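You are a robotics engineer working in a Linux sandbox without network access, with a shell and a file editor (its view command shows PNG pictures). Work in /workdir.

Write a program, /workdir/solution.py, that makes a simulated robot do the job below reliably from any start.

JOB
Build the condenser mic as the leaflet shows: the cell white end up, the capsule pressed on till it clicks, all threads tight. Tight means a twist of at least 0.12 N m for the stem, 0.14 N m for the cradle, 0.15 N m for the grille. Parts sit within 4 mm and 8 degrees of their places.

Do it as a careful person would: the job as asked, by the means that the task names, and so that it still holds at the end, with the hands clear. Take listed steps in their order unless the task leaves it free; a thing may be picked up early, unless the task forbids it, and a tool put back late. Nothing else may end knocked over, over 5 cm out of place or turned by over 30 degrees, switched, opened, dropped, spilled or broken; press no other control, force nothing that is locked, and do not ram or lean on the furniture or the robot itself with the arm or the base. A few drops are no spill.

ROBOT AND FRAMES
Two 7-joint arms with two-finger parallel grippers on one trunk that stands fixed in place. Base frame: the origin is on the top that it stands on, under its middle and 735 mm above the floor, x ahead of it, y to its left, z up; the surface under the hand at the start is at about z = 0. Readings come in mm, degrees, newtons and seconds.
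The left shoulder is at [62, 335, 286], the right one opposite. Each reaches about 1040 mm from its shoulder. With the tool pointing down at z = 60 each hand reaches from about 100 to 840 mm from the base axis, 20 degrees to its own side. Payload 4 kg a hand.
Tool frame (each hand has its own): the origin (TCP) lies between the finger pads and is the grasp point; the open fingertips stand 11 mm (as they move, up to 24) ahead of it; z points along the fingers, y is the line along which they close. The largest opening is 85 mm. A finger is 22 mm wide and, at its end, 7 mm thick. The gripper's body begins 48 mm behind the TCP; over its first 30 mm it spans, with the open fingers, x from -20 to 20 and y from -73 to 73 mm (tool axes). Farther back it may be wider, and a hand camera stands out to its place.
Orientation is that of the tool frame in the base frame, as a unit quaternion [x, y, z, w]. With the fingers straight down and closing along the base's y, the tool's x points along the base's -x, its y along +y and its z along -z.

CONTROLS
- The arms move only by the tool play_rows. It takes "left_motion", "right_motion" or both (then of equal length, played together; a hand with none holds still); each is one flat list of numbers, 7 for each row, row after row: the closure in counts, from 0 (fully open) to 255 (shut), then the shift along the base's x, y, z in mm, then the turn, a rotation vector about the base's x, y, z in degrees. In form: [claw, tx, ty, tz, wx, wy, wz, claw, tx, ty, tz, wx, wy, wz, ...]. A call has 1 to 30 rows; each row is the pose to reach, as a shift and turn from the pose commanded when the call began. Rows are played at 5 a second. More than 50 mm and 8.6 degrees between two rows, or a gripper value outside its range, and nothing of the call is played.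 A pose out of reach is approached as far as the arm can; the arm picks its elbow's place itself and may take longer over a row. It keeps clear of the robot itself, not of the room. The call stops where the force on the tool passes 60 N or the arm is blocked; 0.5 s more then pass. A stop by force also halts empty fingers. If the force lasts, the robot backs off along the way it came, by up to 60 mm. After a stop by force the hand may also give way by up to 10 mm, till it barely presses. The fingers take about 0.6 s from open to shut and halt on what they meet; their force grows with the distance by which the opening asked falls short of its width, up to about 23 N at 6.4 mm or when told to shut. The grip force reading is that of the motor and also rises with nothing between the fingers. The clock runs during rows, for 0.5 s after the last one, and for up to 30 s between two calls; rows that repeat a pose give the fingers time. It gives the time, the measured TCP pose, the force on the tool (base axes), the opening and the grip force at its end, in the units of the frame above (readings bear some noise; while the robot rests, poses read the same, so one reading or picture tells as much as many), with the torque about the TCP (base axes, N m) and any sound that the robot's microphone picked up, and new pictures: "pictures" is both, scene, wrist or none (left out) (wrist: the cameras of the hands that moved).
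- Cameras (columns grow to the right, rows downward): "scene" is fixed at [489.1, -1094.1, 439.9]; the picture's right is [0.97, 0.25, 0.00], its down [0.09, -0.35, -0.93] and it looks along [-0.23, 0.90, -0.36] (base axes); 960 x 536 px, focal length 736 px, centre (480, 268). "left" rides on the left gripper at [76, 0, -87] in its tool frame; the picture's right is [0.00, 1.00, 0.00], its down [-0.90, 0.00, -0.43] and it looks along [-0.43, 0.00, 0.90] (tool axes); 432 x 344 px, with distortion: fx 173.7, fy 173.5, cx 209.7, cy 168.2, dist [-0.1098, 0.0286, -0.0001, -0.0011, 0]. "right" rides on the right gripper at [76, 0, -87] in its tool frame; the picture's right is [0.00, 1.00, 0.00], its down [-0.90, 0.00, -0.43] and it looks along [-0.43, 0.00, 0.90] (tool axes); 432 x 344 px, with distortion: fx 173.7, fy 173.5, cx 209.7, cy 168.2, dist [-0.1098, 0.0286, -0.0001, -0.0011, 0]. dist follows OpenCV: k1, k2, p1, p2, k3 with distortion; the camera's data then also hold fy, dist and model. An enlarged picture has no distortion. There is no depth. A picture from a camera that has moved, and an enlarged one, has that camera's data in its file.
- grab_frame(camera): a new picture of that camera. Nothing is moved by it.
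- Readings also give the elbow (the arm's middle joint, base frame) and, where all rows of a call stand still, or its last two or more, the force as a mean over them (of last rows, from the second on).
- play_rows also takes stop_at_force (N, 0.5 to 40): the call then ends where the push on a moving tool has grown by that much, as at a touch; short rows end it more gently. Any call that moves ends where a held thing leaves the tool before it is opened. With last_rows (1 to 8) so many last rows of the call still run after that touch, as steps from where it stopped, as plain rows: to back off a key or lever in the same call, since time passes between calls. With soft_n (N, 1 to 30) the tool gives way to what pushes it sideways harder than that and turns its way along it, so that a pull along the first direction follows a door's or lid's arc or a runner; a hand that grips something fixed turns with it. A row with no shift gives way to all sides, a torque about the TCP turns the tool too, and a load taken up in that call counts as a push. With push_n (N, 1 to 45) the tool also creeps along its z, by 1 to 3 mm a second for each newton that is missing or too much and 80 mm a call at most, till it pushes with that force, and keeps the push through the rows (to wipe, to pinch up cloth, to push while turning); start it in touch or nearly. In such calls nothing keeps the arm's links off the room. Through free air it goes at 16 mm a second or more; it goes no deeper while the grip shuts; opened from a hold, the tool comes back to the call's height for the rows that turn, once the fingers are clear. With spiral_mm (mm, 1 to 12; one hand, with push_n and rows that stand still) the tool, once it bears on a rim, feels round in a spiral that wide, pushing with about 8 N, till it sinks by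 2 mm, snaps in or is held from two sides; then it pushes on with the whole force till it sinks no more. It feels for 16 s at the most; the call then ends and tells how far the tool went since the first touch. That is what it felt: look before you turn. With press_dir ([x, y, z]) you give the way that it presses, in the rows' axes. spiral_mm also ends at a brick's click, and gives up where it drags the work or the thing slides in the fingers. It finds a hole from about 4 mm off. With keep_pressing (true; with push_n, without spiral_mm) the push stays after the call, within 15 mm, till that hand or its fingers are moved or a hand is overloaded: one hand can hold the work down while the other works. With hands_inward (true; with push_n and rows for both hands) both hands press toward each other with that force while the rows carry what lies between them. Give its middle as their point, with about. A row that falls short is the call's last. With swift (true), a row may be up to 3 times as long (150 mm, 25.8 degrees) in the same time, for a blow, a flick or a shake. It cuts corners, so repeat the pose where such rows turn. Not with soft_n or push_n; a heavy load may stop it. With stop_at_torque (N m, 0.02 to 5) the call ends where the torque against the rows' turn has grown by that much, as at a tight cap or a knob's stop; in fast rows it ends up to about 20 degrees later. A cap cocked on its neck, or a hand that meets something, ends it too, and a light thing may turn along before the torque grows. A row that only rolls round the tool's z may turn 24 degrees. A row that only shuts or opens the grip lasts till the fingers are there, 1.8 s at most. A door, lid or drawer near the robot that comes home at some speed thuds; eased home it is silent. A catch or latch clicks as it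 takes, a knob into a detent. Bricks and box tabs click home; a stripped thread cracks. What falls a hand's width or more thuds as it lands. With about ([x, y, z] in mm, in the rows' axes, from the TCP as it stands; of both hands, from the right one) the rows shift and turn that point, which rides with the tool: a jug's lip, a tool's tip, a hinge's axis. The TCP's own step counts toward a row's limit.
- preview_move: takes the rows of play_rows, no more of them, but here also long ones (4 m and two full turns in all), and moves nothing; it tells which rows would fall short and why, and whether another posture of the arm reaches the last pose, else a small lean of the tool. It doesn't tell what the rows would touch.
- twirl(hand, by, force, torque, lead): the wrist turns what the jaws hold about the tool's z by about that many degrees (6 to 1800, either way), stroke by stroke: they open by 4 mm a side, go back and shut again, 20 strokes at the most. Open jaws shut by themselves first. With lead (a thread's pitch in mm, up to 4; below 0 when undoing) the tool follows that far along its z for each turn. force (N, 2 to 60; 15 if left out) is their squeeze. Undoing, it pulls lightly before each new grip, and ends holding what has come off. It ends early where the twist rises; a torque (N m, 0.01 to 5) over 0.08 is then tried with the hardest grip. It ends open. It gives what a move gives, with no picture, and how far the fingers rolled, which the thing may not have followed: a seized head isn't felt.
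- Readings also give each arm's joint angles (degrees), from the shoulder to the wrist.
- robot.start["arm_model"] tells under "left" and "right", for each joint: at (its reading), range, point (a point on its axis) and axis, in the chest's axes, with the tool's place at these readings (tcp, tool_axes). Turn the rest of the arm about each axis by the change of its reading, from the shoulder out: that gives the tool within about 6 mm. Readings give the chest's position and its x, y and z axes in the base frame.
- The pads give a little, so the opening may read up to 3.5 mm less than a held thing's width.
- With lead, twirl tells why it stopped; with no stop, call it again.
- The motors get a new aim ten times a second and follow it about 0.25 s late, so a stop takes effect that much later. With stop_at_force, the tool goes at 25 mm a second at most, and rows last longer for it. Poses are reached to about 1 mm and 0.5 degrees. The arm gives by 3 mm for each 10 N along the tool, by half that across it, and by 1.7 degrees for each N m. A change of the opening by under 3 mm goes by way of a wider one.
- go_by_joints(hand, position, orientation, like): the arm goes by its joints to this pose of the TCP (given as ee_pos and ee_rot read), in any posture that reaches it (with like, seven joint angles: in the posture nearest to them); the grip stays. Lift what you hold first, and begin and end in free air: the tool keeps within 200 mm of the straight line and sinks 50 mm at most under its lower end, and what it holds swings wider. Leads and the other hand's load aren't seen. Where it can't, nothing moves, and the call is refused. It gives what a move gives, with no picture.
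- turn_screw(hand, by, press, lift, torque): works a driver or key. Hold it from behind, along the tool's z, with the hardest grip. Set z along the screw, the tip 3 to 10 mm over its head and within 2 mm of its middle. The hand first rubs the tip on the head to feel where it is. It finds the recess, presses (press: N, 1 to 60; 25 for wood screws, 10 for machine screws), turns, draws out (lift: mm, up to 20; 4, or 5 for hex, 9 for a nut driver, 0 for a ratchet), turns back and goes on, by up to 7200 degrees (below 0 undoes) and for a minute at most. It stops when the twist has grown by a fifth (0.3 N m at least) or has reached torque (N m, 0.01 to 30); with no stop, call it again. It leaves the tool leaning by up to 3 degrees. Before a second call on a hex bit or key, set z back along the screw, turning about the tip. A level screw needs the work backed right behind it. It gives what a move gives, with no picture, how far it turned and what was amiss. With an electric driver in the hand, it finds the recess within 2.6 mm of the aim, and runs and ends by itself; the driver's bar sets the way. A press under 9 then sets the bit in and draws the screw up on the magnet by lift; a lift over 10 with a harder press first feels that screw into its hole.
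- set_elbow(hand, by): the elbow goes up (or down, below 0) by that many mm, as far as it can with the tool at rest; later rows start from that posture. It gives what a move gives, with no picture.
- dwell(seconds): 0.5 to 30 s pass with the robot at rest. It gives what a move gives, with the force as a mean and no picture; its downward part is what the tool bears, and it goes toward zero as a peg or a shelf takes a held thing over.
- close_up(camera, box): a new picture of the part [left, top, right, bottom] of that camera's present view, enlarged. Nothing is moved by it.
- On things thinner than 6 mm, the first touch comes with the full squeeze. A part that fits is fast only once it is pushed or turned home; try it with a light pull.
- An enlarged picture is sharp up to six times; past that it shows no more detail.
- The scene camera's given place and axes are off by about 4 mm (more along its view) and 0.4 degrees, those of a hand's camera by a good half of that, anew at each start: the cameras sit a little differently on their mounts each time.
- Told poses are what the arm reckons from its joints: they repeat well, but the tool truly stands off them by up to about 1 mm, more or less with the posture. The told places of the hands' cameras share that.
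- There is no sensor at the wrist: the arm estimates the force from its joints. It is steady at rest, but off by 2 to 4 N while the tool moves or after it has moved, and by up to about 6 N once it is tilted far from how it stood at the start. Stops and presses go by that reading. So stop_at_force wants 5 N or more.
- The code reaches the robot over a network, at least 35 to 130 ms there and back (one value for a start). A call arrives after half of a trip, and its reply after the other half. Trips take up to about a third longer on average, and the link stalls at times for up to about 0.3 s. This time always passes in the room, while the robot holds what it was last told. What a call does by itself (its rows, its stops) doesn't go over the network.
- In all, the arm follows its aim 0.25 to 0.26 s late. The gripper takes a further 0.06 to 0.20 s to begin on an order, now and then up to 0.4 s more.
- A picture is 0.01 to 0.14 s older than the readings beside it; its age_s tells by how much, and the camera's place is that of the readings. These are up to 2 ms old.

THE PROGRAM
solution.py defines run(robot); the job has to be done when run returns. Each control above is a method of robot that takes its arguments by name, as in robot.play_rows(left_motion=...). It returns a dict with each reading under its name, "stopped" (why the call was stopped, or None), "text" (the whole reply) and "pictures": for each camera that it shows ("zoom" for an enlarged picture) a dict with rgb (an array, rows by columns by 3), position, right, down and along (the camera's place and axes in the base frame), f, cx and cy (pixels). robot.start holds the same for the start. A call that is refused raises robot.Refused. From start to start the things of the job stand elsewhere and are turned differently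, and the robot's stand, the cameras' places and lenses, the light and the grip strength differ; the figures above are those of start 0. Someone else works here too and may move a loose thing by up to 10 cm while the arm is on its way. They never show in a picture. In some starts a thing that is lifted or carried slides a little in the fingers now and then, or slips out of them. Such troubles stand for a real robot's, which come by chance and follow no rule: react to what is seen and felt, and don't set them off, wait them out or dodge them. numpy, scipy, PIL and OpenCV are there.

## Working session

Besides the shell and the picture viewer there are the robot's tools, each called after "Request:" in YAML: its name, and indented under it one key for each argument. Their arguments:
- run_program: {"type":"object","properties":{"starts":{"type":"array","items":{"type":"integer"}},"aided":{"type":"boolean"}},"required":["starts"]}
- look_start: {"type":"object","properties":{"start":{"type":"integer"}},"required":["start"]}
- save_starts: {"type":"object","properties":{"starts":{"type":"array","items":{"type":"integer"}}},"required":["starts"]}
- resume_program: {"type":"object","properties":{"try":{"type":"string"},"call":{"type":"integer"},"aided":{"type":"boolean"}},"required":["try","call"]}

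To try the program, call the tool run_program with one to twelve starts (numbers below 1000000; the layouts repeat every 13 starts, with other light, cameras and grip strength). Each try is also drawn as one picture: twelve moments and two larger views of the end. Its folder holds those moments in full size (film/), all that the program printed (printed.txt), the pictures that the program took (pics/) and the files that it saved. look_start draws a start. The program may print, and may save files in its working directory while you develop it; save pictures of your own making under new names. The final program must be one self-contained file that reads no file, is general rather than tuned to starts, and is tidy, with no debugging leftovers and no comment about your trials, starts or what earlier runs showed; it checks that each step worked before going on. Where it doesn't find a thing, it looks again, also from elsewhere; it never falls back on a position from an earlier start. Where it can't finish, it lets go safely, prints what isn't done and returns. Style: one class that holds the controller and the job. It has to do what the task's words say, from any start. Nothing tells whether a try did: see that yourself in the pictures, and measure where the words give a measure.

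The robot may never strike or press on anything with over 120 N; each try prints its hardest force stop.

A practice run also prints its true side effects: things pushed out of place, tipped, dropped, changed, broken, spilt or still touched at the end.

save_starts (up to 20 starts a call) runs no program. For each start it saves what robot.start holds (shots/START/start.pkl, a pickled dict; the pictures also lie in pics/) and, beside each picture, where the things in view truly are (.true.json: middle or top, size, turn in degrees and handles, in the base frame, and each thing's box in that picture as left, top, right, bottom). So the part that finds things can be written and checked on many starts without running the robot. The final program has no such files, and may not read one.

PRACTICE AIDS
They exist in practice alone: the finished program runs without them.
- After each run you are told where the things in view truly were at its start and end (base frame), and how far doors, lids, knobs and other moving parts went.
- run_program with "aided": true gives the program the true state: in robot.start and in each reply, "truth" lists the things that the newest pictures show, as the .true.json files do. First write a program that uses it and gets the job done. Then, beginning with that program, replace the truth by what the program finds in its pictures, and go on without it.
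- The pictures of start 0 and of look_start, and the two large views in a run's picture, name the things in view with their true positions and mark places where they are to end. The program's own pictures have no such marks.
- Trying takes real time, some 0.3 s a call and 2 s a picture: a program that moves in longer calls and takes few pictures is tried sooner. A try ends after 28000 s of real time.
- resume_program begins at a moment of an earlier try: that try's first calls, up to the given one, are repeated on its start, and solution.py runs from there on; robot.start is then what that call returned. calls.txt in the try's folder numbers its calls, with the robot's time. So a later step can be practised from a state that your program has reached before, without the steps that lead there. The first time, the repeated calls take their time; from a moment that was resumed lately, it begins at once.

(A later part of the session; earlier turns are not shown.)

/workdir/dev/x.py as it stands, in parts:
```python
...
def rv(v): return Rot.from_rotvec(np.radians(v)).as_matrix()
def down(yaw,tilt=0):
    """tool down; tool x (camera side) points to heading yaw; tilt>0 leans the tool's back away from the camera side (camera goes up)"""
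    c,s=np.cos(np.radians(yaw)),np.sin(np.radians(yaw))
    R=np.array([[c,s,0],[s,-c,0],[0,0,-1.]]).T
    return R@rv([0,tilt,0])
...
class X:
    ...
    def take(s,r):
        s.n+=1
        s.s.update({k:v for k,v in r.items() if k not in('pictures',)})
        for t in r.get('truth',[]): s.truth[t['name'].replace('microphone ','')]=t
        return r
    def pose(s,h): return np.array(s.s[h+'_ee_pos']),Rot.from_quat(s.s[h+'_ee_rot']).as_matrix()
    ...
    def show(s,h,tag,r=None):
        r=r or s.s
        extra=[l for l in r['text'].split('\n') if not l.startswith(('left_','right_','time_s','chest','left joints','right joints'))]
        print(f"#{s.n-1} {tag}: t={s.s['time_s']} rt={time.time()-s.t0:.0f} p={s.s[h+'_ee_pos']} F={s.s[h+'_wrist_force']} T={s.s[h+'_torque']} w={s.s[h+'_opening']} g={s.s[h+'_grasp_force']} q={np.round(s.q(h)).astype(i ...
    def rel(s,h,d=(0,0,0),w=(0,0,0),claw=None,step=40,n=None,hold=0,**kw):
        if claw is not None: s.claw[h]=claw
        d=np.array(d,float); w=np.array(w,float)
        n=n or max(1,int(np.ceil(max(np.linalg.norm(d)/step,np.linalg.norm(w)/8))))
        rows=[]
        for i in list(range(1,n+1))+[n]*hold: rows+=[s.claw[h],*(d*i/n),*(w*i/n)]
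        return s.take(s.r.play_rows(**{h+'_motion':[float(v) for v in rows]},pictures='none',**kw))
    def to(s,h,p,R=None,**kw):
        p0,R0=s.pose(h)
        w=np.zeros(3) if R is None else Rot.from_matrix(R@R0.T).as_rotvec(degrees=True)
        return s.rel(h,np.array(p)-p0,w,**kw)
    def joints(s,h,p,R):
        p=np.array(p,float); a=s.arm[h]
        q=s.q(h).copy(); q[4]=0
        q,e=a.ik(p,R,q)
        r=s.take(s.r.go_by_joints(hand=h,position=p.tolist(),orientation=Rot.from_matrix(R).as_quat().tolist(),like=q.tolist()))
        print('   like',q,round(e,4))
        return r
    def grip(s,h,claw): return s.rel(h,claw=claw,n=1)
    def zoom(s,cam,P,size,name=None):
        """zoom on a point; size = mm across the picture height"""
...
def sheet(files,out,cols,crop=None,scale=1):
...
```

View /workdir/pics/a.png

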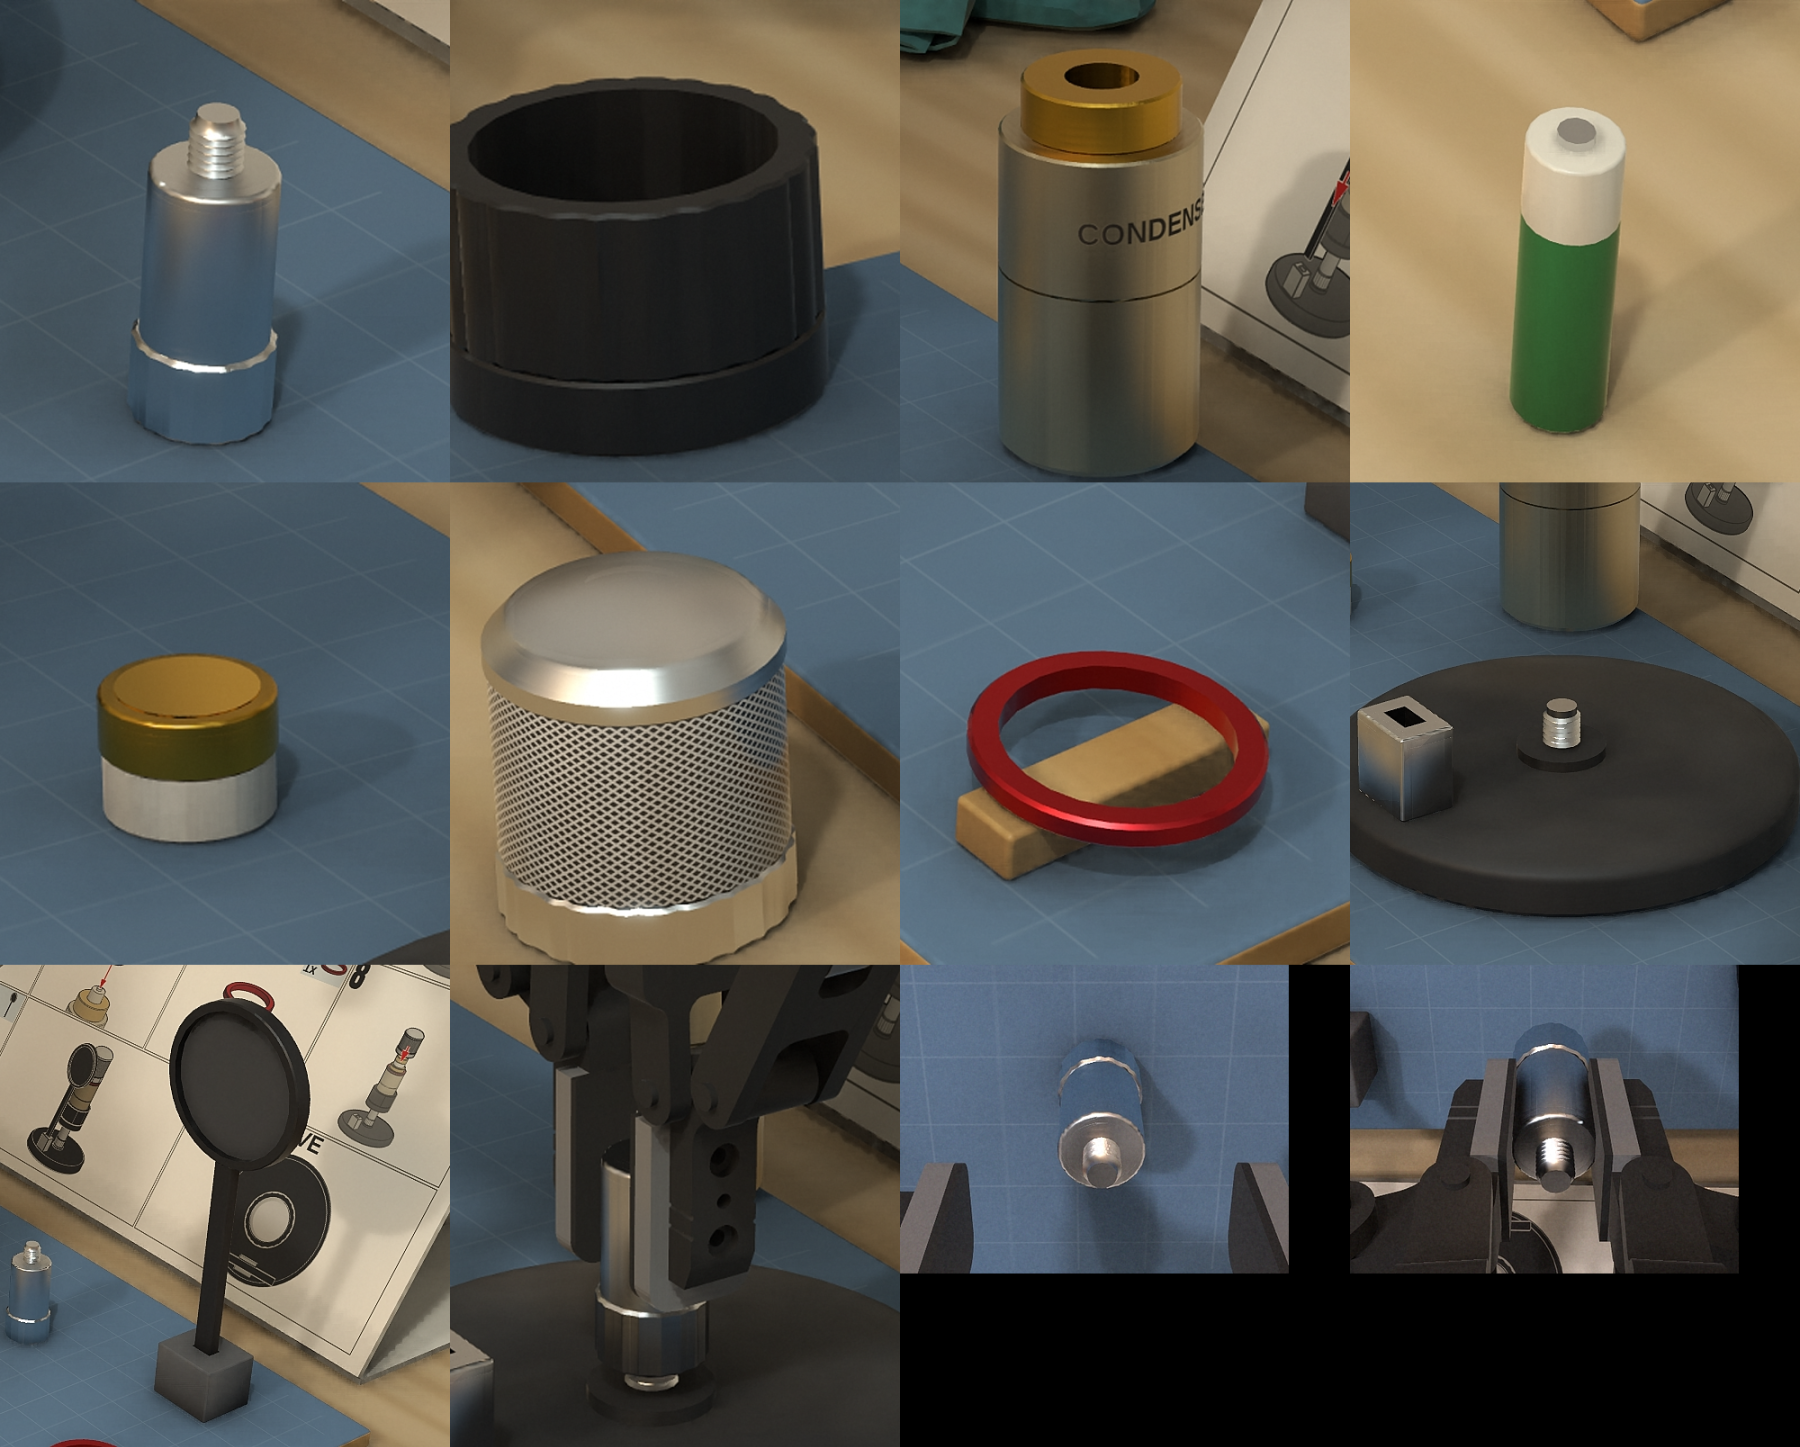

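```bash
cd /workdir; tail -3 runs/005_start9/calls.txt; cat > solution.py <<'E'
import sys; sys.path.insert(0,'/workdir/dev')
from x import *
def run(robot):
    x=X(robot); h='right'; x.take(robot.dwell(seconds=0.5)); x.claw[h]=255
    x.show(h,'begin')
    for i in range(8):
        r=x.take(robot.twirl(hand=h,by=360,torque=0.2,lead=1.5,force=20)); x.show(h,'twirl'); 
        x.zoom('scene',[336,-230,60],90,f's_tw{i}'); print(x.truth['stem'])
        if 'no stop' not in r['text'] and i>2 and r['stopped']: break
E
```

```text
33 30.2 s close_up
34 32.7 s play_rows
35 32.8 s close_up
```

Request:
resume_program:
  try: "runs/005_start9"
  call: 34
  aided: true

```text
start 9: the program ran to its end; ended at 169 s after 10 calls; force stops 0; side effects: none; picture: runs/006_start9/film.png
truly, at the start (base frame, mm): microphone body middle [315.0, -105.0, 50.0], turned 55.0 degrees; microphone cell middle [465.0, -572.0, 25.0], turned 124.0 degrees; trim ring middle [477.0, -435.0, 19.0], turned -135.0 degrees; pop filter middle [523.0, -353.0, 104.0], turned -45.0 degrees; stem middle [441.0, -314.0, 34.0], turned 24.0 degrees; cradle middle [143.0, -61.0, 27.0], turned 29.0 degrees; capsule middle [240.0, -128.0, 19.0], turned 162.0 degrees; grille middle [236.0, -317.0, 25.0], turned -139.0 degrees; microphone leaflet middle [520.0, -97.0, 133.0], turned -46.0 degrees; microphone foot middle [336.0, -230.0, 29.0], turned -45.0 degrees; microphone board middle [336.0, -230.0, 18.0], turned -45.0 degrees
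truly, at the end (base frame, mm): microphone body middle [315.0, -105.0, 50.0], turned 55.0 degrees; microphone cell middle [465.0, -572.0, 25.0], turned 124.0 degrees; trim ring middle [477.0, -435.0, 19.0], turned -135.0 degrees; pop filter middle [523.0, -353.0, 104.0], turned -45.0 degrees; stem middle [336.0, -230.0, 52.0], turned 23.0 degrees; cradle middle [143.0, -61.0, 27.0], turned 29.0 degrees; capsule middle [240.0, -128.0, 19.0], turned 162.0 degrees; grille middle [236.0, -317.0, 25.0], turned -139.0 degrees; microphone foot middle [336.0, -230.0, 29.0], turned -45.0 degrees; microphone board middle [336.0, -230.0, 18.0], turned -45.0 degrees; microphone leaflet middle [520.0, -97.0, 133.0], turned -46.0 degrees
#1 begin: t=33.8 rt=2 p=[335.8, -230.2, 74.5] F=[-0.5, -0.3, 0.5] T=[0.02, -0.09, 0.02] w=18.8 g=41.3 q=[20, 23, 1, 133, 0, 24, -154] []
#2 twirl: t=65.1 rt=43 p=[335.6, -230.3, 72.6] F=[-0.4, 1.0, 0.0] T=[-0.08, -0.05, 0.04] w=28.9 g=0.0 q=[51, 28, 42, 134, -38, 31, -114] ['fingers rolled: 360.0', 'strokes: 3']
{'name': 'stem', 'centre': [336.0, -230.0, 56.0], 'size': [21.0, 21.0, 49.0], 'yaw': 22.0, 'tilt': 0, 'foot_top_z': [32.0, 81.0]}
#5 twirl: t=96.9 rt=90 p=[335.4, -230.9, 71.0] F=[-1.8, 0.9, 0.0] T=[-0.12, -0.34, -0.16] w=28.9 g=0.0 q=[50, 28, 42, 134, -39, 30, -113] ['fingers rolled: 360.0', 'strokes: 3']
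{'name': 'stem', 'centre': [336.0, -230.0, 55.0], 'size': [21.0, 21.0, 49.0], 'yaw': 21.0, 'tilt': 0, 'foot_top_z': [30.0, 79.0]}
#7 twirl: t=129.1 rt=139 p=[336.1, -230.1, 70.1] F=[-0.1, -0.6, 0.5] T=[0.07, -0.05, -0.03] w=28.9 g=0.1 q=[50, 29, 42, 134, -39, 31, -113] ['fingers rolled: 360.0', 'strokes: 3']
{'name': 'stem', 'centre': [336.0, -230.0, 53.0], 'size': [21.0, 21.0, 49.0], 'yaw': 20.0, 'tilt': 0, 'foot_top_z': [29.0, 78.0]}
#9 twirl: t=168.6 rt=202 p=[336.0, -229.9, 69.2] F=[-0.7, -0.2, 0.5] T=[-0.07, -0.11, -0.06] w=28.9 g=0.1 q=[38, 25, 24, 134, -26, 26, -69] ['fingers rolled: 322.0', 'strokes: 4', 'stopped: the twist at the wrist rose to the torque asked for']
{'name': 'stem', 'centre': [336.0, -230.0, 52.0], 'size': [21.0, 21.0, 49.0], 'yaw': 23.0, 'tilt': 0, 'foot_top_z': [27.0, 76.0]}
```

```bash
cd /workdir
cat > solution.py <<'E'
import sys; sys.path.insert(0,'/workdir/dev')
from x import *
def run(robot):
    x=X(robot); h='right'; x.take(robot.dwell(seconds=0.5)); x.take(robot.grab_frame(camera='scene'))
    x.show(h,'begin')
    x.rel(h,[0,0,120]); x.grip(h,0)
    R=down(0)
    x.joints(h,[250,-150,230],R); x.show(h,'hover')
    x.to(h,[143,-61,140],R); x.show(h,'above')
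    x.zoom(h,[143,-61,30],80,'w_cradle')
    x.to(h,[143,-61,90],R)
    x.zoom(h,[143,-61,30],80,'w_cradle2')
    x.to(h,[143,-61,46],R,step=15); x.show(h,'at')
    x.grip(h,255); x.show(h,'grip')
    x.rel(h,[0,0,150],step=30); x.show(h,'lift')
    p,_=x.pose(h)
    x.zoom(h,p-[0,0,15],90,'w_held')
    Rv=rv([-90,0,0])@down(90)
    x.to(h,[330,-330,260],down(90)); x.show(h,'mid')
    x.to(h,[380,-480,260],Rv); x.show(h,'view')
    x.zoom('scene',[380,-500,260],100,'s_under')
    x.to(h,[330,-330,260],down(90)); 
    R=down(70)
    x.joints(h,[336,-230,200],R); x.show(h,'hover')
    x.to(h,[336,-230,125],R,step=20); x.show(h,'over'); print(x.truth['cradle'])
    x.rel(h,[0,0,-30],step=3,stop_at_force=6); x.show(h,'touch')
    x.zoom('scene',[336,-230,85],90,'s_touch'); print(x.truth['cradle'])
    r=x.take(robot.twirl(hand=h,by=1800,torque=0.25,lead=1.25,force=20)); x.show(h,'twirl'); 
    x.zoom('scene',[336,-230,85],90,'s_tight'); print(x.truth['cradle'],x.truth['stem'])
E
```

```text
(no output)
```

Request:
resume_program:
  try: "runs/006_start9"
  call: 43
  aided: true

```text
start 9: the program ran to its end; ended at 268 s after 24 calls; force stops 0; side effects: none; picture: runs/007_start9/film.png
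truly, at the start (base frame, mm): microphone body middle [315.0, -105.0, 50.0], turned 55.0 degrees; microphone cell middle [465.0, -572.0, 25.0], turned 124.0 degrees; trim ring middle [477.0, -435.0, 19.0], turned -135.0 degrees; pop filter middle [523.0, -353.0, 104.0], turned -45.0 degrees; stem middle [441.0, -314.0, 34.0], turned 24.0 degrees; cradle middle [143.0, -61.0, 27.0], turned 29.0 degrees; capsule middle [240.0, -128.0, 19.0], turned 162.0 degrees; grille middle [236.0, -317.0, 25.0], turned -139.0 degrees; microphone leaflet middle [520.0, -97.0, 133.0], turned -46.0 degrees; microphone foot middle [336.0, -230.0, 29.0], turned -45.0 degrees; microphone board middle [336.0, -230.0, 18.0], turned -45.0 degrees
truly, at the end (base frame, mm): microphone body middle [315.0, -105.0, 50.0], turned 55.0 degrees; microphone cell middle [465.0, -572.0, 25.0], turned 124.0 degrees; trim ring middle [477.0, -435.0, 19.0], turned -135.0 degrees; pop filter middle [523.0, -353.0, 104.0], turned -45.0 degrees; stem middle [336.0, -230.0, 52.0], turned 22.0 degrees; cradle middle [336.0, -230.0, 87.0], turned 158.0 degrees; capsule middle [240.0, -128.0, 19.0], turned 162.0 degrees; grille middle [236.0, -317.0, 25.0], turned -139.0 degrees; microphone foot middle [336.0, -230.0, 29.0], turned -45.0 degrees; microphone board middle [336.0, -230.0, 18.0], turned -45.0 degrees; microphone leaflet middle [520.0, -97.0, 133.0], turned -46.0 degrees
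 69.3] F=[-1.1, 0.2, -0.2] T=[-0.12, -0.17, -0.04] w=28.9 g=0.1 q=[38, 25, 24, 134, -26, 26, -69] ['taken']
   like [ 43.15  -0.64   0.   122.72   0.    57.91 -43.15] 0.0
#5 hover: t=175.3 rt=5 p=[250.3, -150.1, 230.5] F=[-0.1, -0.2, -1.3] T=[0.02, -0.02, -0.15] w=85.1 g=0.1 q=[60, -1, 17, 123, 0, 58, -43] []
#6 above: t=177.0 rt=6 p=[141.8, -61.3, 139.4] F=[-0.9, -0.3, -1.0] T=[-0.05, -0.2, -0.09] w=84.7 g=0.1 q=[76, 12, 4, 130, -1, 38, -72] []
#10 at: t=179.5 rt=9 p=[143.0, -60.6, 45.1] F=[-1.4, -1.5, -0.4] T=[0.22, -0.22, 0.06] w=84.7 g=0.0 q=[74, 28, 2, 137, -4, 16, -69] []
#11 grip: t=181.2 rt=11 p=[143.4, -60.6, 45.6] F=[-0.9, 0.5, 0.3] T=[-0.14, -0.15, -0.07] w=54.0 g=40.8 q=[74, 28, 2, 136, -4, 16, -69] []
#12 lift: t=182.8 rt=12 p=[143.1, -60.5, 195.6] F=[-1.6, 1.5, -1.7] T=[-0.3, -0.3, 0.02] w=54.0 g=40.5 q=[75, 5, 3, 124, -1, 50, -72] []
#14 mid: t=186.2 rt=16 p=[329.7, -330.5, 260.2] F=[-1.4, 0.5, -0.8] T=[-0.11, -0.3, -0.09] w=54.0 g=40.6 q=[92, -22, 72, 119, 23, 69, 60] []
#15 view: t=189.8 rt=19 p=[379.9, -479.5, 259.8] F=[-1.3, 0.8, 0.3] T=[0.11, 0.17, 0.04] w=54.0 g=40.8 q=[69, 70, 66, 126, 36, 48, 47] []
   like [ 19.64   6.35   0.   121.85   0.    51.79  50.36] 0.0
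#19 hover: t=197.4 rt=28 p=[336.0, -230.4, 200.0] F=[-0.9, -0.2, 1.0] T=[0.05, -0.22, -0.01] w=54.0 g=40.7 q=[20, 6, 0, 122, 0, 52, 51] []
#20 over: t=198.8 rt=29 p=[336.1, -229.6, 124.9] F=[-1.1, -0.3, -1.6] T=[0.11, -0.22, -0.02] w=54.0 g=40.7 q=[20, 15, 0, 130, 0, 35, 50] []
{'name': 'cradle', 'centre': [336.0, -230.0, 106.0], 'size': [54.0, 54.0, 36.0], 'yaw': 99.0, 'tilt': 0, 'foot_top_z': [88.0, 125.0]}
#21 touch: t=200.8 rt=31 p=[335.9, -230.1, 108.7] F=[-0.5, 1.2, 2.0] T=[-0.22, -0.08, -0.03] w=54.0 g=40.5 q=[19, 18, 0, 131, 0, 31, 50] ["stopped in row 7 (right hand): the force on the tool changed by as much as was asked; the commanded pose now lies on the row's line, as far along as the tool got"]
{'name': 'cradle', 'centre': [336.0, -230.0, 90.0], 'size': [54.0, 54.0, 36.0], 'yaw': 99.0, 'tilt': 0, 'foot_top_z': [72.0, 108.0]}
#23 twirl: t=268.1 rt=114 p=[336.0, -229.8, 105.4] F=[-2.4, 1.6, -1.9] T=[-0.27, -0.42, -0.03] w=68.0 g=0.1 q=[76, 58, 99, 132, -60, 75, -176] ['fingers rolled: 1020.0', 'strokes: 6']
{'name': 'cradle', 'centre': [336.0, -230.0, 87.0], 'size': [54.0, 54.0, 36.0], 'yaw': 158.0, 'tilt': 0, 'foot_top_z': [69.0, 105.0]} {'name': 'stem', 'centre': [336.0, -230.0, 52.0], 'size': [21.0, 21.0, 49.0], 'yaw': 22.0, 'tilt': 0, 'foot_top_z': [27.0, 76.0]}
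```

```bash
cd /workdir; tail -4 runs/006_start9/calls.txt
```

```text
41 129.1 s twirl
42 129.1 s close_up
43 168.6 s twirl
44 168.7 s close_up
```

```bash
cd /workdir; python3 -c "
import sys; sys.path.insert(0,'dev')
from x import *
d='runs/007_start9/'
sheet([d+n+'.png' for n in 'w_cradle w_cradle2 w_held s_under s_touch s_tight'.split()],'pics/a.png',3,crop=540,scale=0.8)"; ls runs/007_start9/film
```

```text
00_30s.png
01_65s.png
02_97s.png
03_129s.png
04_169s.png
05_170s.png
06_180s.png
07_190s.png
08_190s.png
09_201s.png
10_268s.png
11_268s.png
```

View /workdir/pics/a.png

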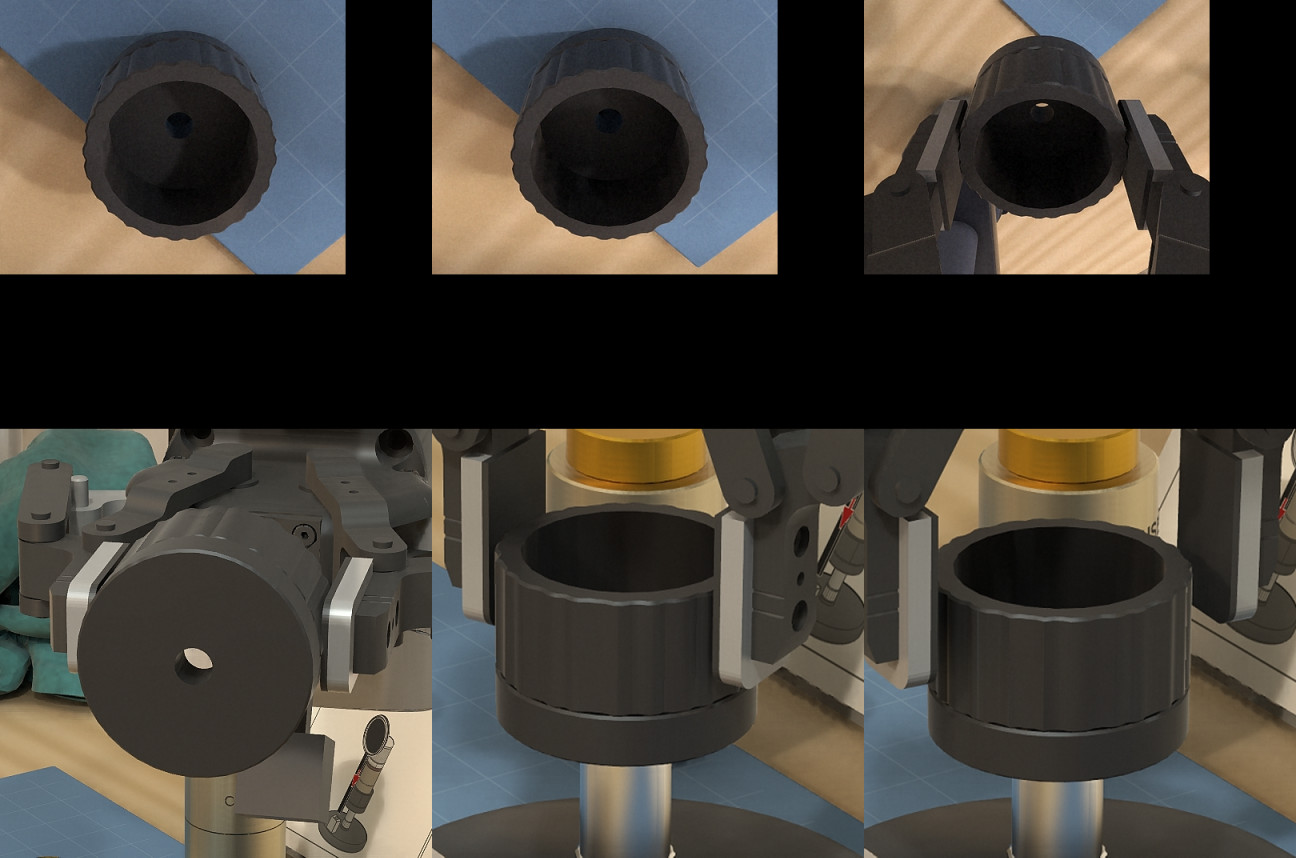

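```bash
cd /workdir; tail -2 runs/007_start9/calls.txt; cat > solution.py <<'E'
import sys; sys.path.insert(0,'/workdir/dev')
from x import *
def run(robot):
    x=X(robot); h='right'; x.take(robot.dwell(seconds=0.5))
    x.claw[h]=50
    x.rel(h,[0,0,80])
    R=down(130)
    x.joints(h,[336,-230,185],R); x.show(h,'hover')
    x.to(h,[336,-230,105],R,step=20); x.show(h,'at')
    def yaws():
        x.zoom('scene',[336,-230,70],120); print('    ',[(k,x.truth[k]['yaw'],x.truth[k]['foot_top_z']) for k in('cradle','stem','foot','board') if k in x.truth])
    def turn(a,dz,per=20,**kw):
        n=int(np.ceil(abs(a)/per)); return x.rel(h,[0,0,dz],[0,0,-a],n=n,**kw)
    def yaw():
        R=x.pose(h)[1]; return np.degrees(np.arctan2(R[1,0],R[0,0]))
    for i in range(4):
        x.grip(h,110); 
        y0=yaw()
        r=turn(220,-220/360*1.25,stop_at_torque=0.2); x.show(h,'stroke'); a=(y0-yaw())%360; print(a); yaws()
        if r['stopped']:
            for k in range(4): x.take(robot.dwell(seconds=0.5)); print(x.s['right_torque'])
        x.grip(h,55); turn(-a,0,per=24); x.show(h,'back')
        if r['stopped']: break
    for tq in [0.2,0.3,0.45,0.6,0.9,1.3]:
        r=x.take(robot.twirl(hand=h,by=60,torque=tq,lead=1.25,force=20)); x.show(h,f'twirl {tq}'); yaws()
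E
```

```text
66 268.1 s twirl
67 268.2 s close_up
```

Request:
resume_program:
  try: "runs/007_start9"
  call: 66
  aided: true

```text
start 9: the program ran to its end; ended at 380 s after 31 calls; force stops 0; side effects: none; picture: runs/008_start9/film.png
truly, at the start (base frame, mm): microphone body middle [315.0, -105.0, 50.0], turned 55.0 degrees; microphone cell middle [465.0, -572.0, 25.0], turned 124.0 degrees; trim ring middle [477.0, -435.0, 19.0], turned -135.0 degrees; pop filter middle [523.0, -353.0, 104.0], turned -45.0 degrees; stem middle [441.0, -314.0, 34.0], turned 24.0 degrees; cradle middle [143.0, -61.0, 27.0], turned 29.0 degrees; capsule middle [240.0, -128.0, 19.0], turned 162.0 degrees; grille middle [236.0, -317.0, 25.0], turned -139.0 degrees; microphone leaflet middle [520.0, -97.0, 133.0], turned -46.0 degrees; microphone foot middle [336.0, -230.0, 29.0], turned -45.0 degrees; microphone board middle [336.0, -230.0, 18.0], turned -45.0 degrees
truly, at the end (base frame, mm): microphone body middle [315.0, -105.0, 50.0], turned 55.0 degrees; microphone cell middle [465.0, -572.0, 25.0], turned 124.0 degrees; trim ring middle [477.0, -435.0, 19.0], turned -135.0 degrees; pop filter middle [523.0, -353.0, 104.0], turned -45.0 degrees; stem middle [334.0, -229.0, 52.0], turned -114.0 degrees; cradle middle [334.0, -229.0, 85.0], turned -38.0 degrees; capsule middle [240.0, -128.0, 19.0], turned 162.0 degrees; grille middle [236.0, -317.0, 25.0], turned -139.0 degrees; microphone foot middle [334.0, -229.0, 29.0], turned 178.0 degrees; microphone board middle [336.0, -230.0, 18.0], turned -45.0 degrees; microphone leaflet middle [520.0, -97.0, 133.0], turned -46.0 degrees
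28357385
     [('cradle', 96.0, [67.0, 103.0]), ('stem', 20.0, [27.0, 76.0]), ('foot', -58.0, [9.0, 48.0]), ('board', -45.0, [0.0, 35.0])]
[-0.4, -0.06, -0.29]
[-0.42, -0.11, -0.29]
[-0.35, -0.13, -0.3]
[-0.31, -0.11, -0.3]
#19 back: t=309.1 rt=54 p=[335.9, -230.2, 104.1] F=[-0.8, -0.5, 0.7] T=[0.07, -0.2, -0.1] w=66.3 g=0.1 q=[-31, 49, -81, 129, 59, 60, 45] []
#20 twirl 0.2: t=320.8 rt=64 p=[335.3, -231.0, 104.7] F=[0.6, 1.6, -0.8] T=[-0.31, 0.07, -0.08] w=67.6 g=0.2 q=[-31, 46, -79, 129, 57, 58, 40] ['fingers rolled: 2.0', 'strokes: 2', 'stopped: the twist at the wrist rose to the torque asked for']
     [('cradle', 87.0, [67.0, 103.0]), ('stem', 11.0, [27.0, 76.0]), ('foot', -59.0, [9.0, 48.0]), ('board', -45.0, [0.0, 35.0])]
#22 twirl 0.3: t=332.6 rt=78 p=[335.0, -230.9, 104.7] F=[-0.3, -0.2, -1.6] T=[0.08, 0.02, -0.18] w=66.9 g=0.0 q=[-31, 45, -77, 129, 56, 55, 35] ['fingers rolled: 2.0', 'strokes: 2', 'stopped: the twist at the wrist rose to the torque asked for']
     [('cradle', 82.0, [67.0, 103.0]), ('stem', 6.0, [27.0, 76.0]), ('foot', -62.0, [9.0, 48.0]), ('board', -45.0, [0.0, 35.0])]
#24 twirl 0.45: t=344.4 rt=90 p=[334.5, -231.0, 104.6] F=[-0.4, -0.3, -0.9] T=[-0.07, -0.09, -0.12] w=67.6 g=0.1 q=[-30, 42, -75, 129, 55, 53, 29] ['fingers rolled: 1.0', 'strokes: 2', 'stopped: the twist at the wrist rose to the torque asked for']
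     [('cradle', 84.0, [67.0, 103.0]), ('stem', 8.0, [27.0, 76.0]), ('foot', -63.0, [9.0, 48.0]), ('board', -45.0, [0.0, 35.0])]
#26 twirl 0.6: t=356.6 rt=106 p=[334.0, -230.4, 104.6] F=[-1.8, 0.3, 0.1] T=[-0.05, -0.26, -0.14] w=67.3 g=0.1 q=[-29, 38, -69, 130, 51, 48, 14] ['fingers rolled: 11.0', 'strokes: 2', 'stopped: the twist at the wrist rose to the torque asked for']
     [('cradle', 75.0, [67.0, 103.0]), ('stem', -1.0, [27.0, 76.0]), ('foot', -72.0, [9.0, 48.0]), ('board', -45.0, [0.0, 35.0])]
#28 twirl 0.9: t=371.2 rt=128 p=[333.9, -228.8, 105.4] F=[0.1, 1.3, -1.9] T=[-0.16, 0.04, -0.12] w=65.2 g=0.2 q=[-8, 23, -36, 130, 24, 34, -16] ['fingers rolled: 60.0', 'strokes: 2']
     [('cradle', 18.0, [67.0, 103.0]), ('stem', -58.0, [27.0, 76.0]), ('foot', -126.0, [9.0, 48.0]), ('board', -45.0, [0.0, 35.0])]
#30 twirl 1.3: t=379.4 rt=142 p=[333.3, -228.3, 106.1] F=[0.1, 1.0, -1.6] T=[-0.23, -0.06, -0.06] w=65.9 g=0.1 q=[14, 19, -8, 131, 5, 31, -56] ['fingers rolled: 60.0', 'strokes: 1']
     [('cradle', -38.0, [67.0, 103.0]), ('stem', -114.0, [27.0, 76.0]), ('foot', 178.0, [9.0, 48.0]), ('board', -45.0, [0.0, 35.0])]
```

```bash
cd /workdir; cut -c1-330 runs/008_start9/printed.txt | head -12
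```

```text
   like [ 19.65   7.91   0.   123.52   0.    48.57 110.35] 0.0
#3 hover: t=285.2 rt=13 p=[336.1, -229.7, 184.8] F=[-0.5, 0.8, -1.4] T=[-0.25, -0.12, -0.05] w=68.0 g=0.0 q=[18, 8, -2, 124, 0, 48, 110] []
#4 at: t=286.6 rt=16 p=[335.8, -230.5, 105.0] F=[0.3, 0.5, 0.1] T=[-0.07, -0.03, 0.06] w=68.0 g=0.1 q=[18, 18, -2, 131, 1, 31, 109] []
#6 stroke: t=291.9 rt=25 p=[335.9, -229.7, 104.6] F=[-2.5, 1.0, -0.3] T=[0.02, -0.24, -0.09] w=54.0 g=24.9 q=[75, 45, 86, 133, -55, 59, -44] []
220.35026141874636
     [('cradle', -63.0, [68.0, 104.0]), ('stem', 22.0, [27.0, 76.0]), ('foot', -45.0, [9.0, 48.0]), ('board', -45.0, [0.0, 35.0])]
#10 back: t=296.5 rt=31 p=[336.4, -230.5, 104.8] F=[1.2, 0.8, -1.3] T=[-0.18, 0.09, -0.01] w=66.9 g=0.1 q=[-31, 43, -75, 129, 55, 53, 50] []
#12 stroke: t=300.7 rt=41 p=[334.1, -230.3, 102.9] F=[-2.6, -0.2, -0.3] T=[-0.58, 0.07, -0.3] w=52.1 g=21.5 q=[67, 29, 65, 133, -42, 42, -40] ['stopped in row 11 (right hand): the torque grew by the amount asked; the commanded pose is now the measured one']
198.59641828357385
     [('cradle', 96.0, [67.0, 103.0]), ('stem', 20.0, [27.0, 76.0]), ('foot', -58.0, [9.0, 48.0]), ('board', -45.0, [0.0, 35.0])]
[-0.4, -0.06, -0.29]
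[-0.42, -0.11, -0.29]
```

```bash
cd /workdir
cat > solution.py <<'E'
import sys; sys.path.insert(0,'/workdir/dev')
from x import *
def run(robot):
    x=X(robot); h='right'; x.take(robot.dwell(seconds=0.5))
    x.zoom('scene',[336,-230,70],140)
    def turn(a,dz,per=20,**kw):
        n=int(np.ceil(abs(a)/per)); return x.rel(h,[0,0,dz],[0,0,-a],n=n,**kw)
    def yaw():
        R=x.pose(h)[1]; return np.degrees(np.arctan2(R[1,0],R[0,0]))
    def rep():
        print(f"{yaw():7.1f} Tz={x.s['right_torque'][2]:5.2f} Fz={x.s['right_wrist_force'][2]:5.1f}",[int(x.truth[k]['yaw']) for k in('cradle','stem','foot')],x.s.get('sound',''))
    x.grip(h,255); rep()
    turn(150,-150/360*1.25); rep()
    for i in range(24):
        turn(3,-3/360*1.25); rep()
    for i in range(3): x.take(robot.dwell(seconds=0.5)); rep()
    x.grip(h,55); rep()
    for i in range(5):
        turn(3,0); rep()
E
```

```text
(no output)
```

Request:
resume_program:
  try: "runs/008_start9"
  call: 76
  aided: true

```text
start 9: the program ran to its end; ended at 329 s after 38 calls; force stops 0; side effects: none; picture: runs/009_start9/film.png
truly, at the start (base frame, mm): microphone body middle [315.0, -105.0, 50.0], turned 55.0 degrees; microphone cell middle [465.0, -572.0, 25.0], turned 124.0 degrees; trim ring middle [477.0, -435.0, 19.0], turned -135.0 degrees; pop filter middle [523.0, -353.0, 104.0], turned -45.0 degrees; stem middle [441.0, -314.0, 34.0], turned 24.0 degrees; cradle middle [143.0, -61.0, 27.0], turned 29.0 degrees; capsule middle [240.0, -128.0, 19.0], turned 162.0 degrees; grille middle [236.0, -317.0, 25.0], turned -139.0 degrees; microphone leaflet middle [520.0, -97.0, 133.0], turned -46.0 degrees; microphone foot middle [336.0, -230.0, 29.0], turned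 -45.0 degrees; microphone board middle [336.0, -230.0, 18.0], turned -45.0 degrees
truly, at the end (base frame, mm): microphone body middle [315.0, -105.0, 50.0], turned 55.0 degrees; microphone cell middle [465.0, -572.0, 25.0], turned 124.0 degrees; trim ring middle [477.0, -435.0, 19.0], turned -135.0 degrees; pop filter middle [523.0, -354.0, 104.0], turned -45.0 degrees; stem middle [336.0, -231.0, 52.0], turned 0.0 degrees; cradle middle [336.0, -231.0, 85.0], turned 76.0 degrees; capsule middle [240.0, -128.0, 19.0], turned 162.0 degrees; grille middle [236.0, -317.0, 25.0], turned -139.0 degrees; microphone foot middle [336.0, -231.0, 29.0], turned -68.0 degrees; microphone board middle [336.0, -230.0, 18.0], turned -45.0 degrees; microphone leaflet middle [520.0, -97.0, 133.0], turned -46.0 degrees
  130.2 Tz=-0.05 Fz= -0.3 [-63, 22, -45] 
  -19.9 Tz=-0.04 Fz=  0.1 [147, 22, -45] 
  -22.7 Tz=-0.11 Fz= -1.1 [144, 22, -45] 
  -25.9 Tz=-0.06 Fz= -0.5 [141, 22, -45] 
  -29.0 Tz=-0.09 Fz= -1.8 [138, 22, -45] 
  -32.0 Tz= 0.04 Fz= -0.7 [135, 22, -45] 
  -34.9 Tz= 0.05 Fz=  0.0 [132, 22, -45] 
  -37.9 Tz=-0.08 Fz= -1.0 [129, 22, -45] 
  -40.9 Tz=-0.01 Fz=  0.9 [126, 22, -45] 
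  -43.8 Tz= 0.00 Fz= -0.5 [123, 22, -45] 
  -46.4 Tz= 0.06 Fz=  0.1 [120, 22, -45] 
  -49.8 Tz= 0.00 Fz= -0.5 [117, 22, -45] 
  -52.6 Tz= 0.06 Fz= -1.1 [114, 22, -45] 
  -55.2 Tz= 0.10 Fz= -0.4 [112, 22, -45] 
  -58.4 Tz= 0.07 Fz= -2.0 [108, 22, -45] 
  -61.6 Tz= 0.07 Fz= -0.3 [105, 22, -45] 
  -64.4 Tz= 0.21 Fz= -0.1 [102, 22, -46] 
  -67.6 Tz= 0.15 Fz= -1.2 [99, 22, -46] 
  -69.6 Tz= 0.60 Fz= -0.3 [97, 21, -47] 
  -72.5 Tz= 0.68 Fz= -1.5 [94, 18, -49] 
  -75.5 Tz= 0.67 Fz= -1.4 [91, 15, -52] 
  -78.6 Tz= 0.59 Fz= -0.2 [88, 12, -55] 
  -81.5 Tz= 0.62 Fz= -0.6 [85, 9, -58] 
  -84.7 Tz= 0.68 Fz= -0.2 [82, 6, -61] 
  -87.6 Tz= 0.60 Fz= -0.3 [79, 3, -64] 
  -90.5 Tz= 0.62 Fz= -2.8 [76, 1, -67] 
  -90.6 Tz= 0.61 Fz= -1.9 [76, 0, -67] 
  -90.8 Tz= 0.53 Fz= -1.9 [76, 0, -68] 
  -90.9 Tz= 0.51 Fz= -1.7 [76, 0, -68] 
  -91.9 Tz=-0.03 Fz= -0.9 [76, 0, -68] 
  -94.8 Tz= 0.00 Fz= -0.3 [76, 0, -68] 
  -98.0 Tz=-0.01 Fz= -0.1 [76, 0, -68] 
 -100.9 Tz=-0.11 Fz= -0.3 [76, 0, -68] 
 -103.6 Tz=-0.06 Fz= -0.5 [76, 0, -68] 
 -106.8 Tz=-0.02 Fz= -0.4 [76, 0, -68]
```

```bash
cd /workdir
tail -1 runs/009_start9/calls.txt; cat > solution.py <<'E'
import sys; sys.path.insert(0,'/workdir/dev')
from x import *
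def run(robot):
    x=X(robot); h='right'; x.take(robot.dwell(seconds=0.5)); x.claw[h]=55
    x.zoom('scene',[336,-230,70],140)
    def turn(a,dz,per=20,**kw):
        n=int(np.ceil(abs(a)/per)); return x.rel(h,[0,0,dz],[0,0,-a],n=n,**kw)
    def rep(t=''):
        print(t,f"w={x.s['right_opening']} g={x.s['right_grasp_force']} Tz={x.s['right_torque'][2]:5.2f} Fz={x.s['right_wrist_force'][2]:5.1f}",[int(x.truth[k]['yaw']) for k in('cradle','stem','foot')])
    turn(-150,0); rep()
    for short in [0.7,1.2,1.8]:
        x.grip(h,(85.1-54+short)*3); rep(short)
        turn(8,0); rep(); turn(8,0); rep()
        x.grip(h,55)
    x.rel(h,[0,0,100]); x.grip(h,40)
    R=down(20); F=np.array([336,-230.5,0])
    x.joints(h,[315,-105,200],R); x.to(h,[315,-105,72],R,step=25); x.grip(h,255); x.show(h,'grip')
    x.rel(h,[0,0,130],step=30); 
    x.zoom(h,x.pose(h)[0]-[0,0,25],110,'w_held')
    x.to(h,F+[0,0,180],R,step=25); x.to(h,F+[0,0,172],R); x.show(h,'over'); print(x.truth['body'])
    x.rel(h,[0,0,-40],step=4,stop_at_force=6); x.show(h,'touch');print(x.truth['body'])
    x.rel(h,n=6,push_n=15); x.show(h,'push');print(x.truth['body'])
    x.rel(h,n=6,push_n=35); x.show(h,'push');print(x.truth['body'])
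    x.zoom('scene',F+[0,0,110],140,'s_body')
    x.rel(h,n=6,push_n=1); x.show(h,'relax')
    for i in range(4): turn(3,0); rep(x.truth['body']['yaw'])
    x.grip(h,60); x.rel(h,[0,0,80]); print(x.truth['body'])
E
```

```text
114 328.5 s play_rows
```

Request:
resume_program:
  try: "runs/009_start9"
  call: 114
  aided: true

```text
start 9: the program ran to its end; ended at 372 s after 36 calls; force stops 0; side effects: none; picture: runs/010_start9/film.png
truly, at the start (base frame, mm): microphone body middle [315.0, -105.0, 50.0], turned 55.0 degrees; microphone cell middle [465.0, -572.0, 25.0], turned 124.0 degrees; trim ring middle [477.0, -435.0, 19.0], turned -135.0 degrees; pop filter middle [523.0, -353.0, 104.0], turned -45.0 degrees; stem middle [441.0, -314.0, 34.0], turned 24.0 degrees; cradle middle [143.0, -61.0, 27.0], turned 29.0 degrees; capsule middle [240.0, -128.0, 19.0], turned 162.0 degrees; grille middle [236.0, -317.0, 25.0], turned -139.0 degrees; microphone leaflet middle [520.0, -97.0, 133.0], turned -46.0 degrees; microphone foot middle [336.0, -230.0, 29.0], turned -45.0 degrees; microphone board middle [336.0, -230.0, 18.0], turned -45.0 degrees
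truly, at the end (base frame, mm): microphone body middle [335.0, -230.0, 119.0], turned 44.0 degrees; microphone cell middle [465.0, -572.0, 25.0], turned 124.0 degrees; trim ring middle [477.0, -435.0, 19.0], turned -135.0 degrees; pop filter middle [523.0, -354.0, 104.0], turned -45.0 degrees; stem middle [336.0, -231.0, 52.0], turned 0.0 degrees; cradle middle [336.0, -231.0, 85.0], turned 76.0 degrees; capsule middle [240.0, -128.0, 19.0], turned 162.0 degrees; grille middle [236.0, -317.0, 25.0], turned -139.0 degrees; microphone foot middle [336.0, -231.0, 29.0], turned -68.0 degrees; microphone leaflet middle [520.0, -97.0, 133.0], turned -46.0 degrees; microphone board middle [336.0, -230.0, 18.0], turned -45.0 degrees
 w=66.3 g=0.1 Tz=-0.19 Fz= -0.7 [76, 0, -68]
0.7 w=54.0 g=1.5 Tz=-0.17 Fz=  0.1 [76, 0, -68]
 w=53.6 g=0.9 Tz= 0.02 Fz= -2.1 [76, 0, -68]
 w=53.6 g=0.5 Tz=-0.06 Fz= -1.5 [76, 0, -68]
1.2 w=53.2 g=1.9 Tz=-0.07 Fz= -0.3 [76, 0, -68]
 w=54.0 g=4.8 Tz= 0.06 Fz= -2.1 [76, 0, -68]
 w=53.6 g=4.8 Tz= 0.05 Fz= -1.9 [76, 0, -68]
1.8 w=53.6 g=8.4 Tz=-0.02 Fz= -1.4 [76, 0, -68]
 w=52.8 g=1.3 Tz=-0.10 Fz= -0.7 [76, 0, -68]
 w=53.2 g=2.5 Tz=-0.06 Fz= -1.4 [76, 0, -68]
   like [ 41.19  12.05   0.   114.61   0.    53.33 -21.19] 0.0
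#21 grip: t=354.1 rt=29 p=[314.8, -105.0, 72.8] F=[0.5, 1.2, -1.1] T=[-0.16, -0.06, -0.18] w=42.0 g=40.4 q=[41, 27, 0, 125, 1, 28, -22] []
#25 over: t=358.3 rt=36 p=[335.7, -229.9, 172.0] F=[-0.1, 1.5, -1.9] T=[-0.31, -0.01, 0.01] w=42.0 g=40.5 q=[24, 9, 5, 125, -1, 46, 2] []
{'name': 'microphone body', 'centre': [335.0, -230.0, 149.0], 'size': [42.0, 42.0, 81.0], 'yaw': 55.0, 'tilt': 1, 'foot_top_z': [108.0, 190.0]}
#26 touch: t=360.8 rt=40 p=[336.1, -229.8, 142.1] F=[-1.1, 0.8, -2.4] T=[-0.16, -0.19, -0.07] w=41.6 g=40.1 q=[24, 13, 5, 128, -2, 40, 3] ["stopped in row 9 (right hand): the force on the tool changed by as much as was asked; the commanded pose now lies on the row's line, as far along as the tool got"]
{'name': 'microphone body', 'centre': [336.0, -230.0, 119.0], 'size': [42.0, 42.0, 81.0], 'yaw': 55.0, 'tilt': 0, 'foot_top_z': [78.0, 160.0]}
#27 push: t=362.5 rt=45 p=[336.3, -229.7, 141.8] F=[-3.9, -1.5, 12.3] T=[-0.07, -0.02, -0.11] w=42.0 g=40.7 q=[24, 13, 5, 128, -2, 39, 3] []
{'name': 'microphone body', 'centre': [336.0, -230.0, 119.0], 'size': [42.0, 42.0, 81.0], 'yaw': 55.0, 'tilt': 0, 'foot_top_z': [78.0, 159.0]}
#28 push: t=364.3 rt=48 p=[337.4, -229.5, 138.8] F=[-5.5, -1.7, 32.2] T=[-0.23, -0.03, -0.21] w=41.6 g=40.2 q=[24, 14, 5, 128, -2, 38, 3] []
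{'name': 'microphone body', 'centre': [337.0, -230.0, 119.0], 'size': [42.0, 42.0, 81.0], 'yaw': 56.0, 'tilt': 0, 'foot_top_z': [78.0, 159.0]}
#30 relax: t=366.5 rt=55 p=[336.2, -229.9, 139.0] F=[-0.6, 1.9, 0.1] T=[-0.34, -0.18, -0.09] w=41.6 g=40.5 q=[24, 14, 5, 128, -2, 39, 3] []
53.0 w=41.6 g=40.5 Tz=-0.03 Fz=  0.1 [76, 0, -68]
50.0 w=41.6 g=40.8 Tz=-0.05 Fz= -1.0 [76, 0, -68]
47.0 w=41.6 g=40.5 Tz=-0.02 Fz= -0.4 [76, 0, -68]
44.0 w=41.6 g=40.8 Tz=-0.11 Fz=  0.1 [76, 0, -68]
{'name': 'microphone body', 'centre': [335.0, -230.0, 119.0], 'size': [42.0, 42.0, 81.0], 'yaw': 44.0, 'tilt': 0, 'foot_top_z': [78.0, 159.0]}
```

```bash
cd /workdir; cut -c1-330 runs/010_start9/printed.txt | head -12
```

```text
 w=66.3 g=0.1 Tz=-0.19 Fz= -0.7 [76, 0, -68]
0.7 w=54.0 g=1.5 Tz=-0.17 Fz=  0.1 [76, 0, -68]
 w=53.6 g=0.9 Tz= 0.02 Fz= -2.1 [76, 0, -68]
 w=53.6 g=0.5 Tz=-0.06 Fz= -1.5 [76, 0, -68]
1.2 w=53.2 g=1.9 Tz=-0.07 Fz= -0.3 [76, 0, -68]
 w=54.0 g=4.8 Tz= 0.06 Fz= -2.1 [76, 0, -68]
 w=53.6 g=4.8 Tz= 0.05 Fz= -1.9 [76, 0, -68]
1.8 w=53.6 g=8.4 Tz=-0.02 Fz= -1.4 [76, 0, -68]
 w=52.8 g=1.3 Tz=-0.10 Fz= -0.7 [76, 0, -68]
 w=53.2 g=2.5 Tz=-0.06 Fz= -1.4 [76, 0, -68]
   like [ 41.19  12.05   0.   114.61   0.    53.33 -21.19] 0.0
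#21 grip: t=354.1 rt=29 p=[314.8, -105.0, 72.8] F=[0.5, 1.2, -1.1] T=[-0.16, -0.06, -0.18] w=42.0 g=40.4 q=[41, 27, 0, 125, 1, 28, -22] []
```

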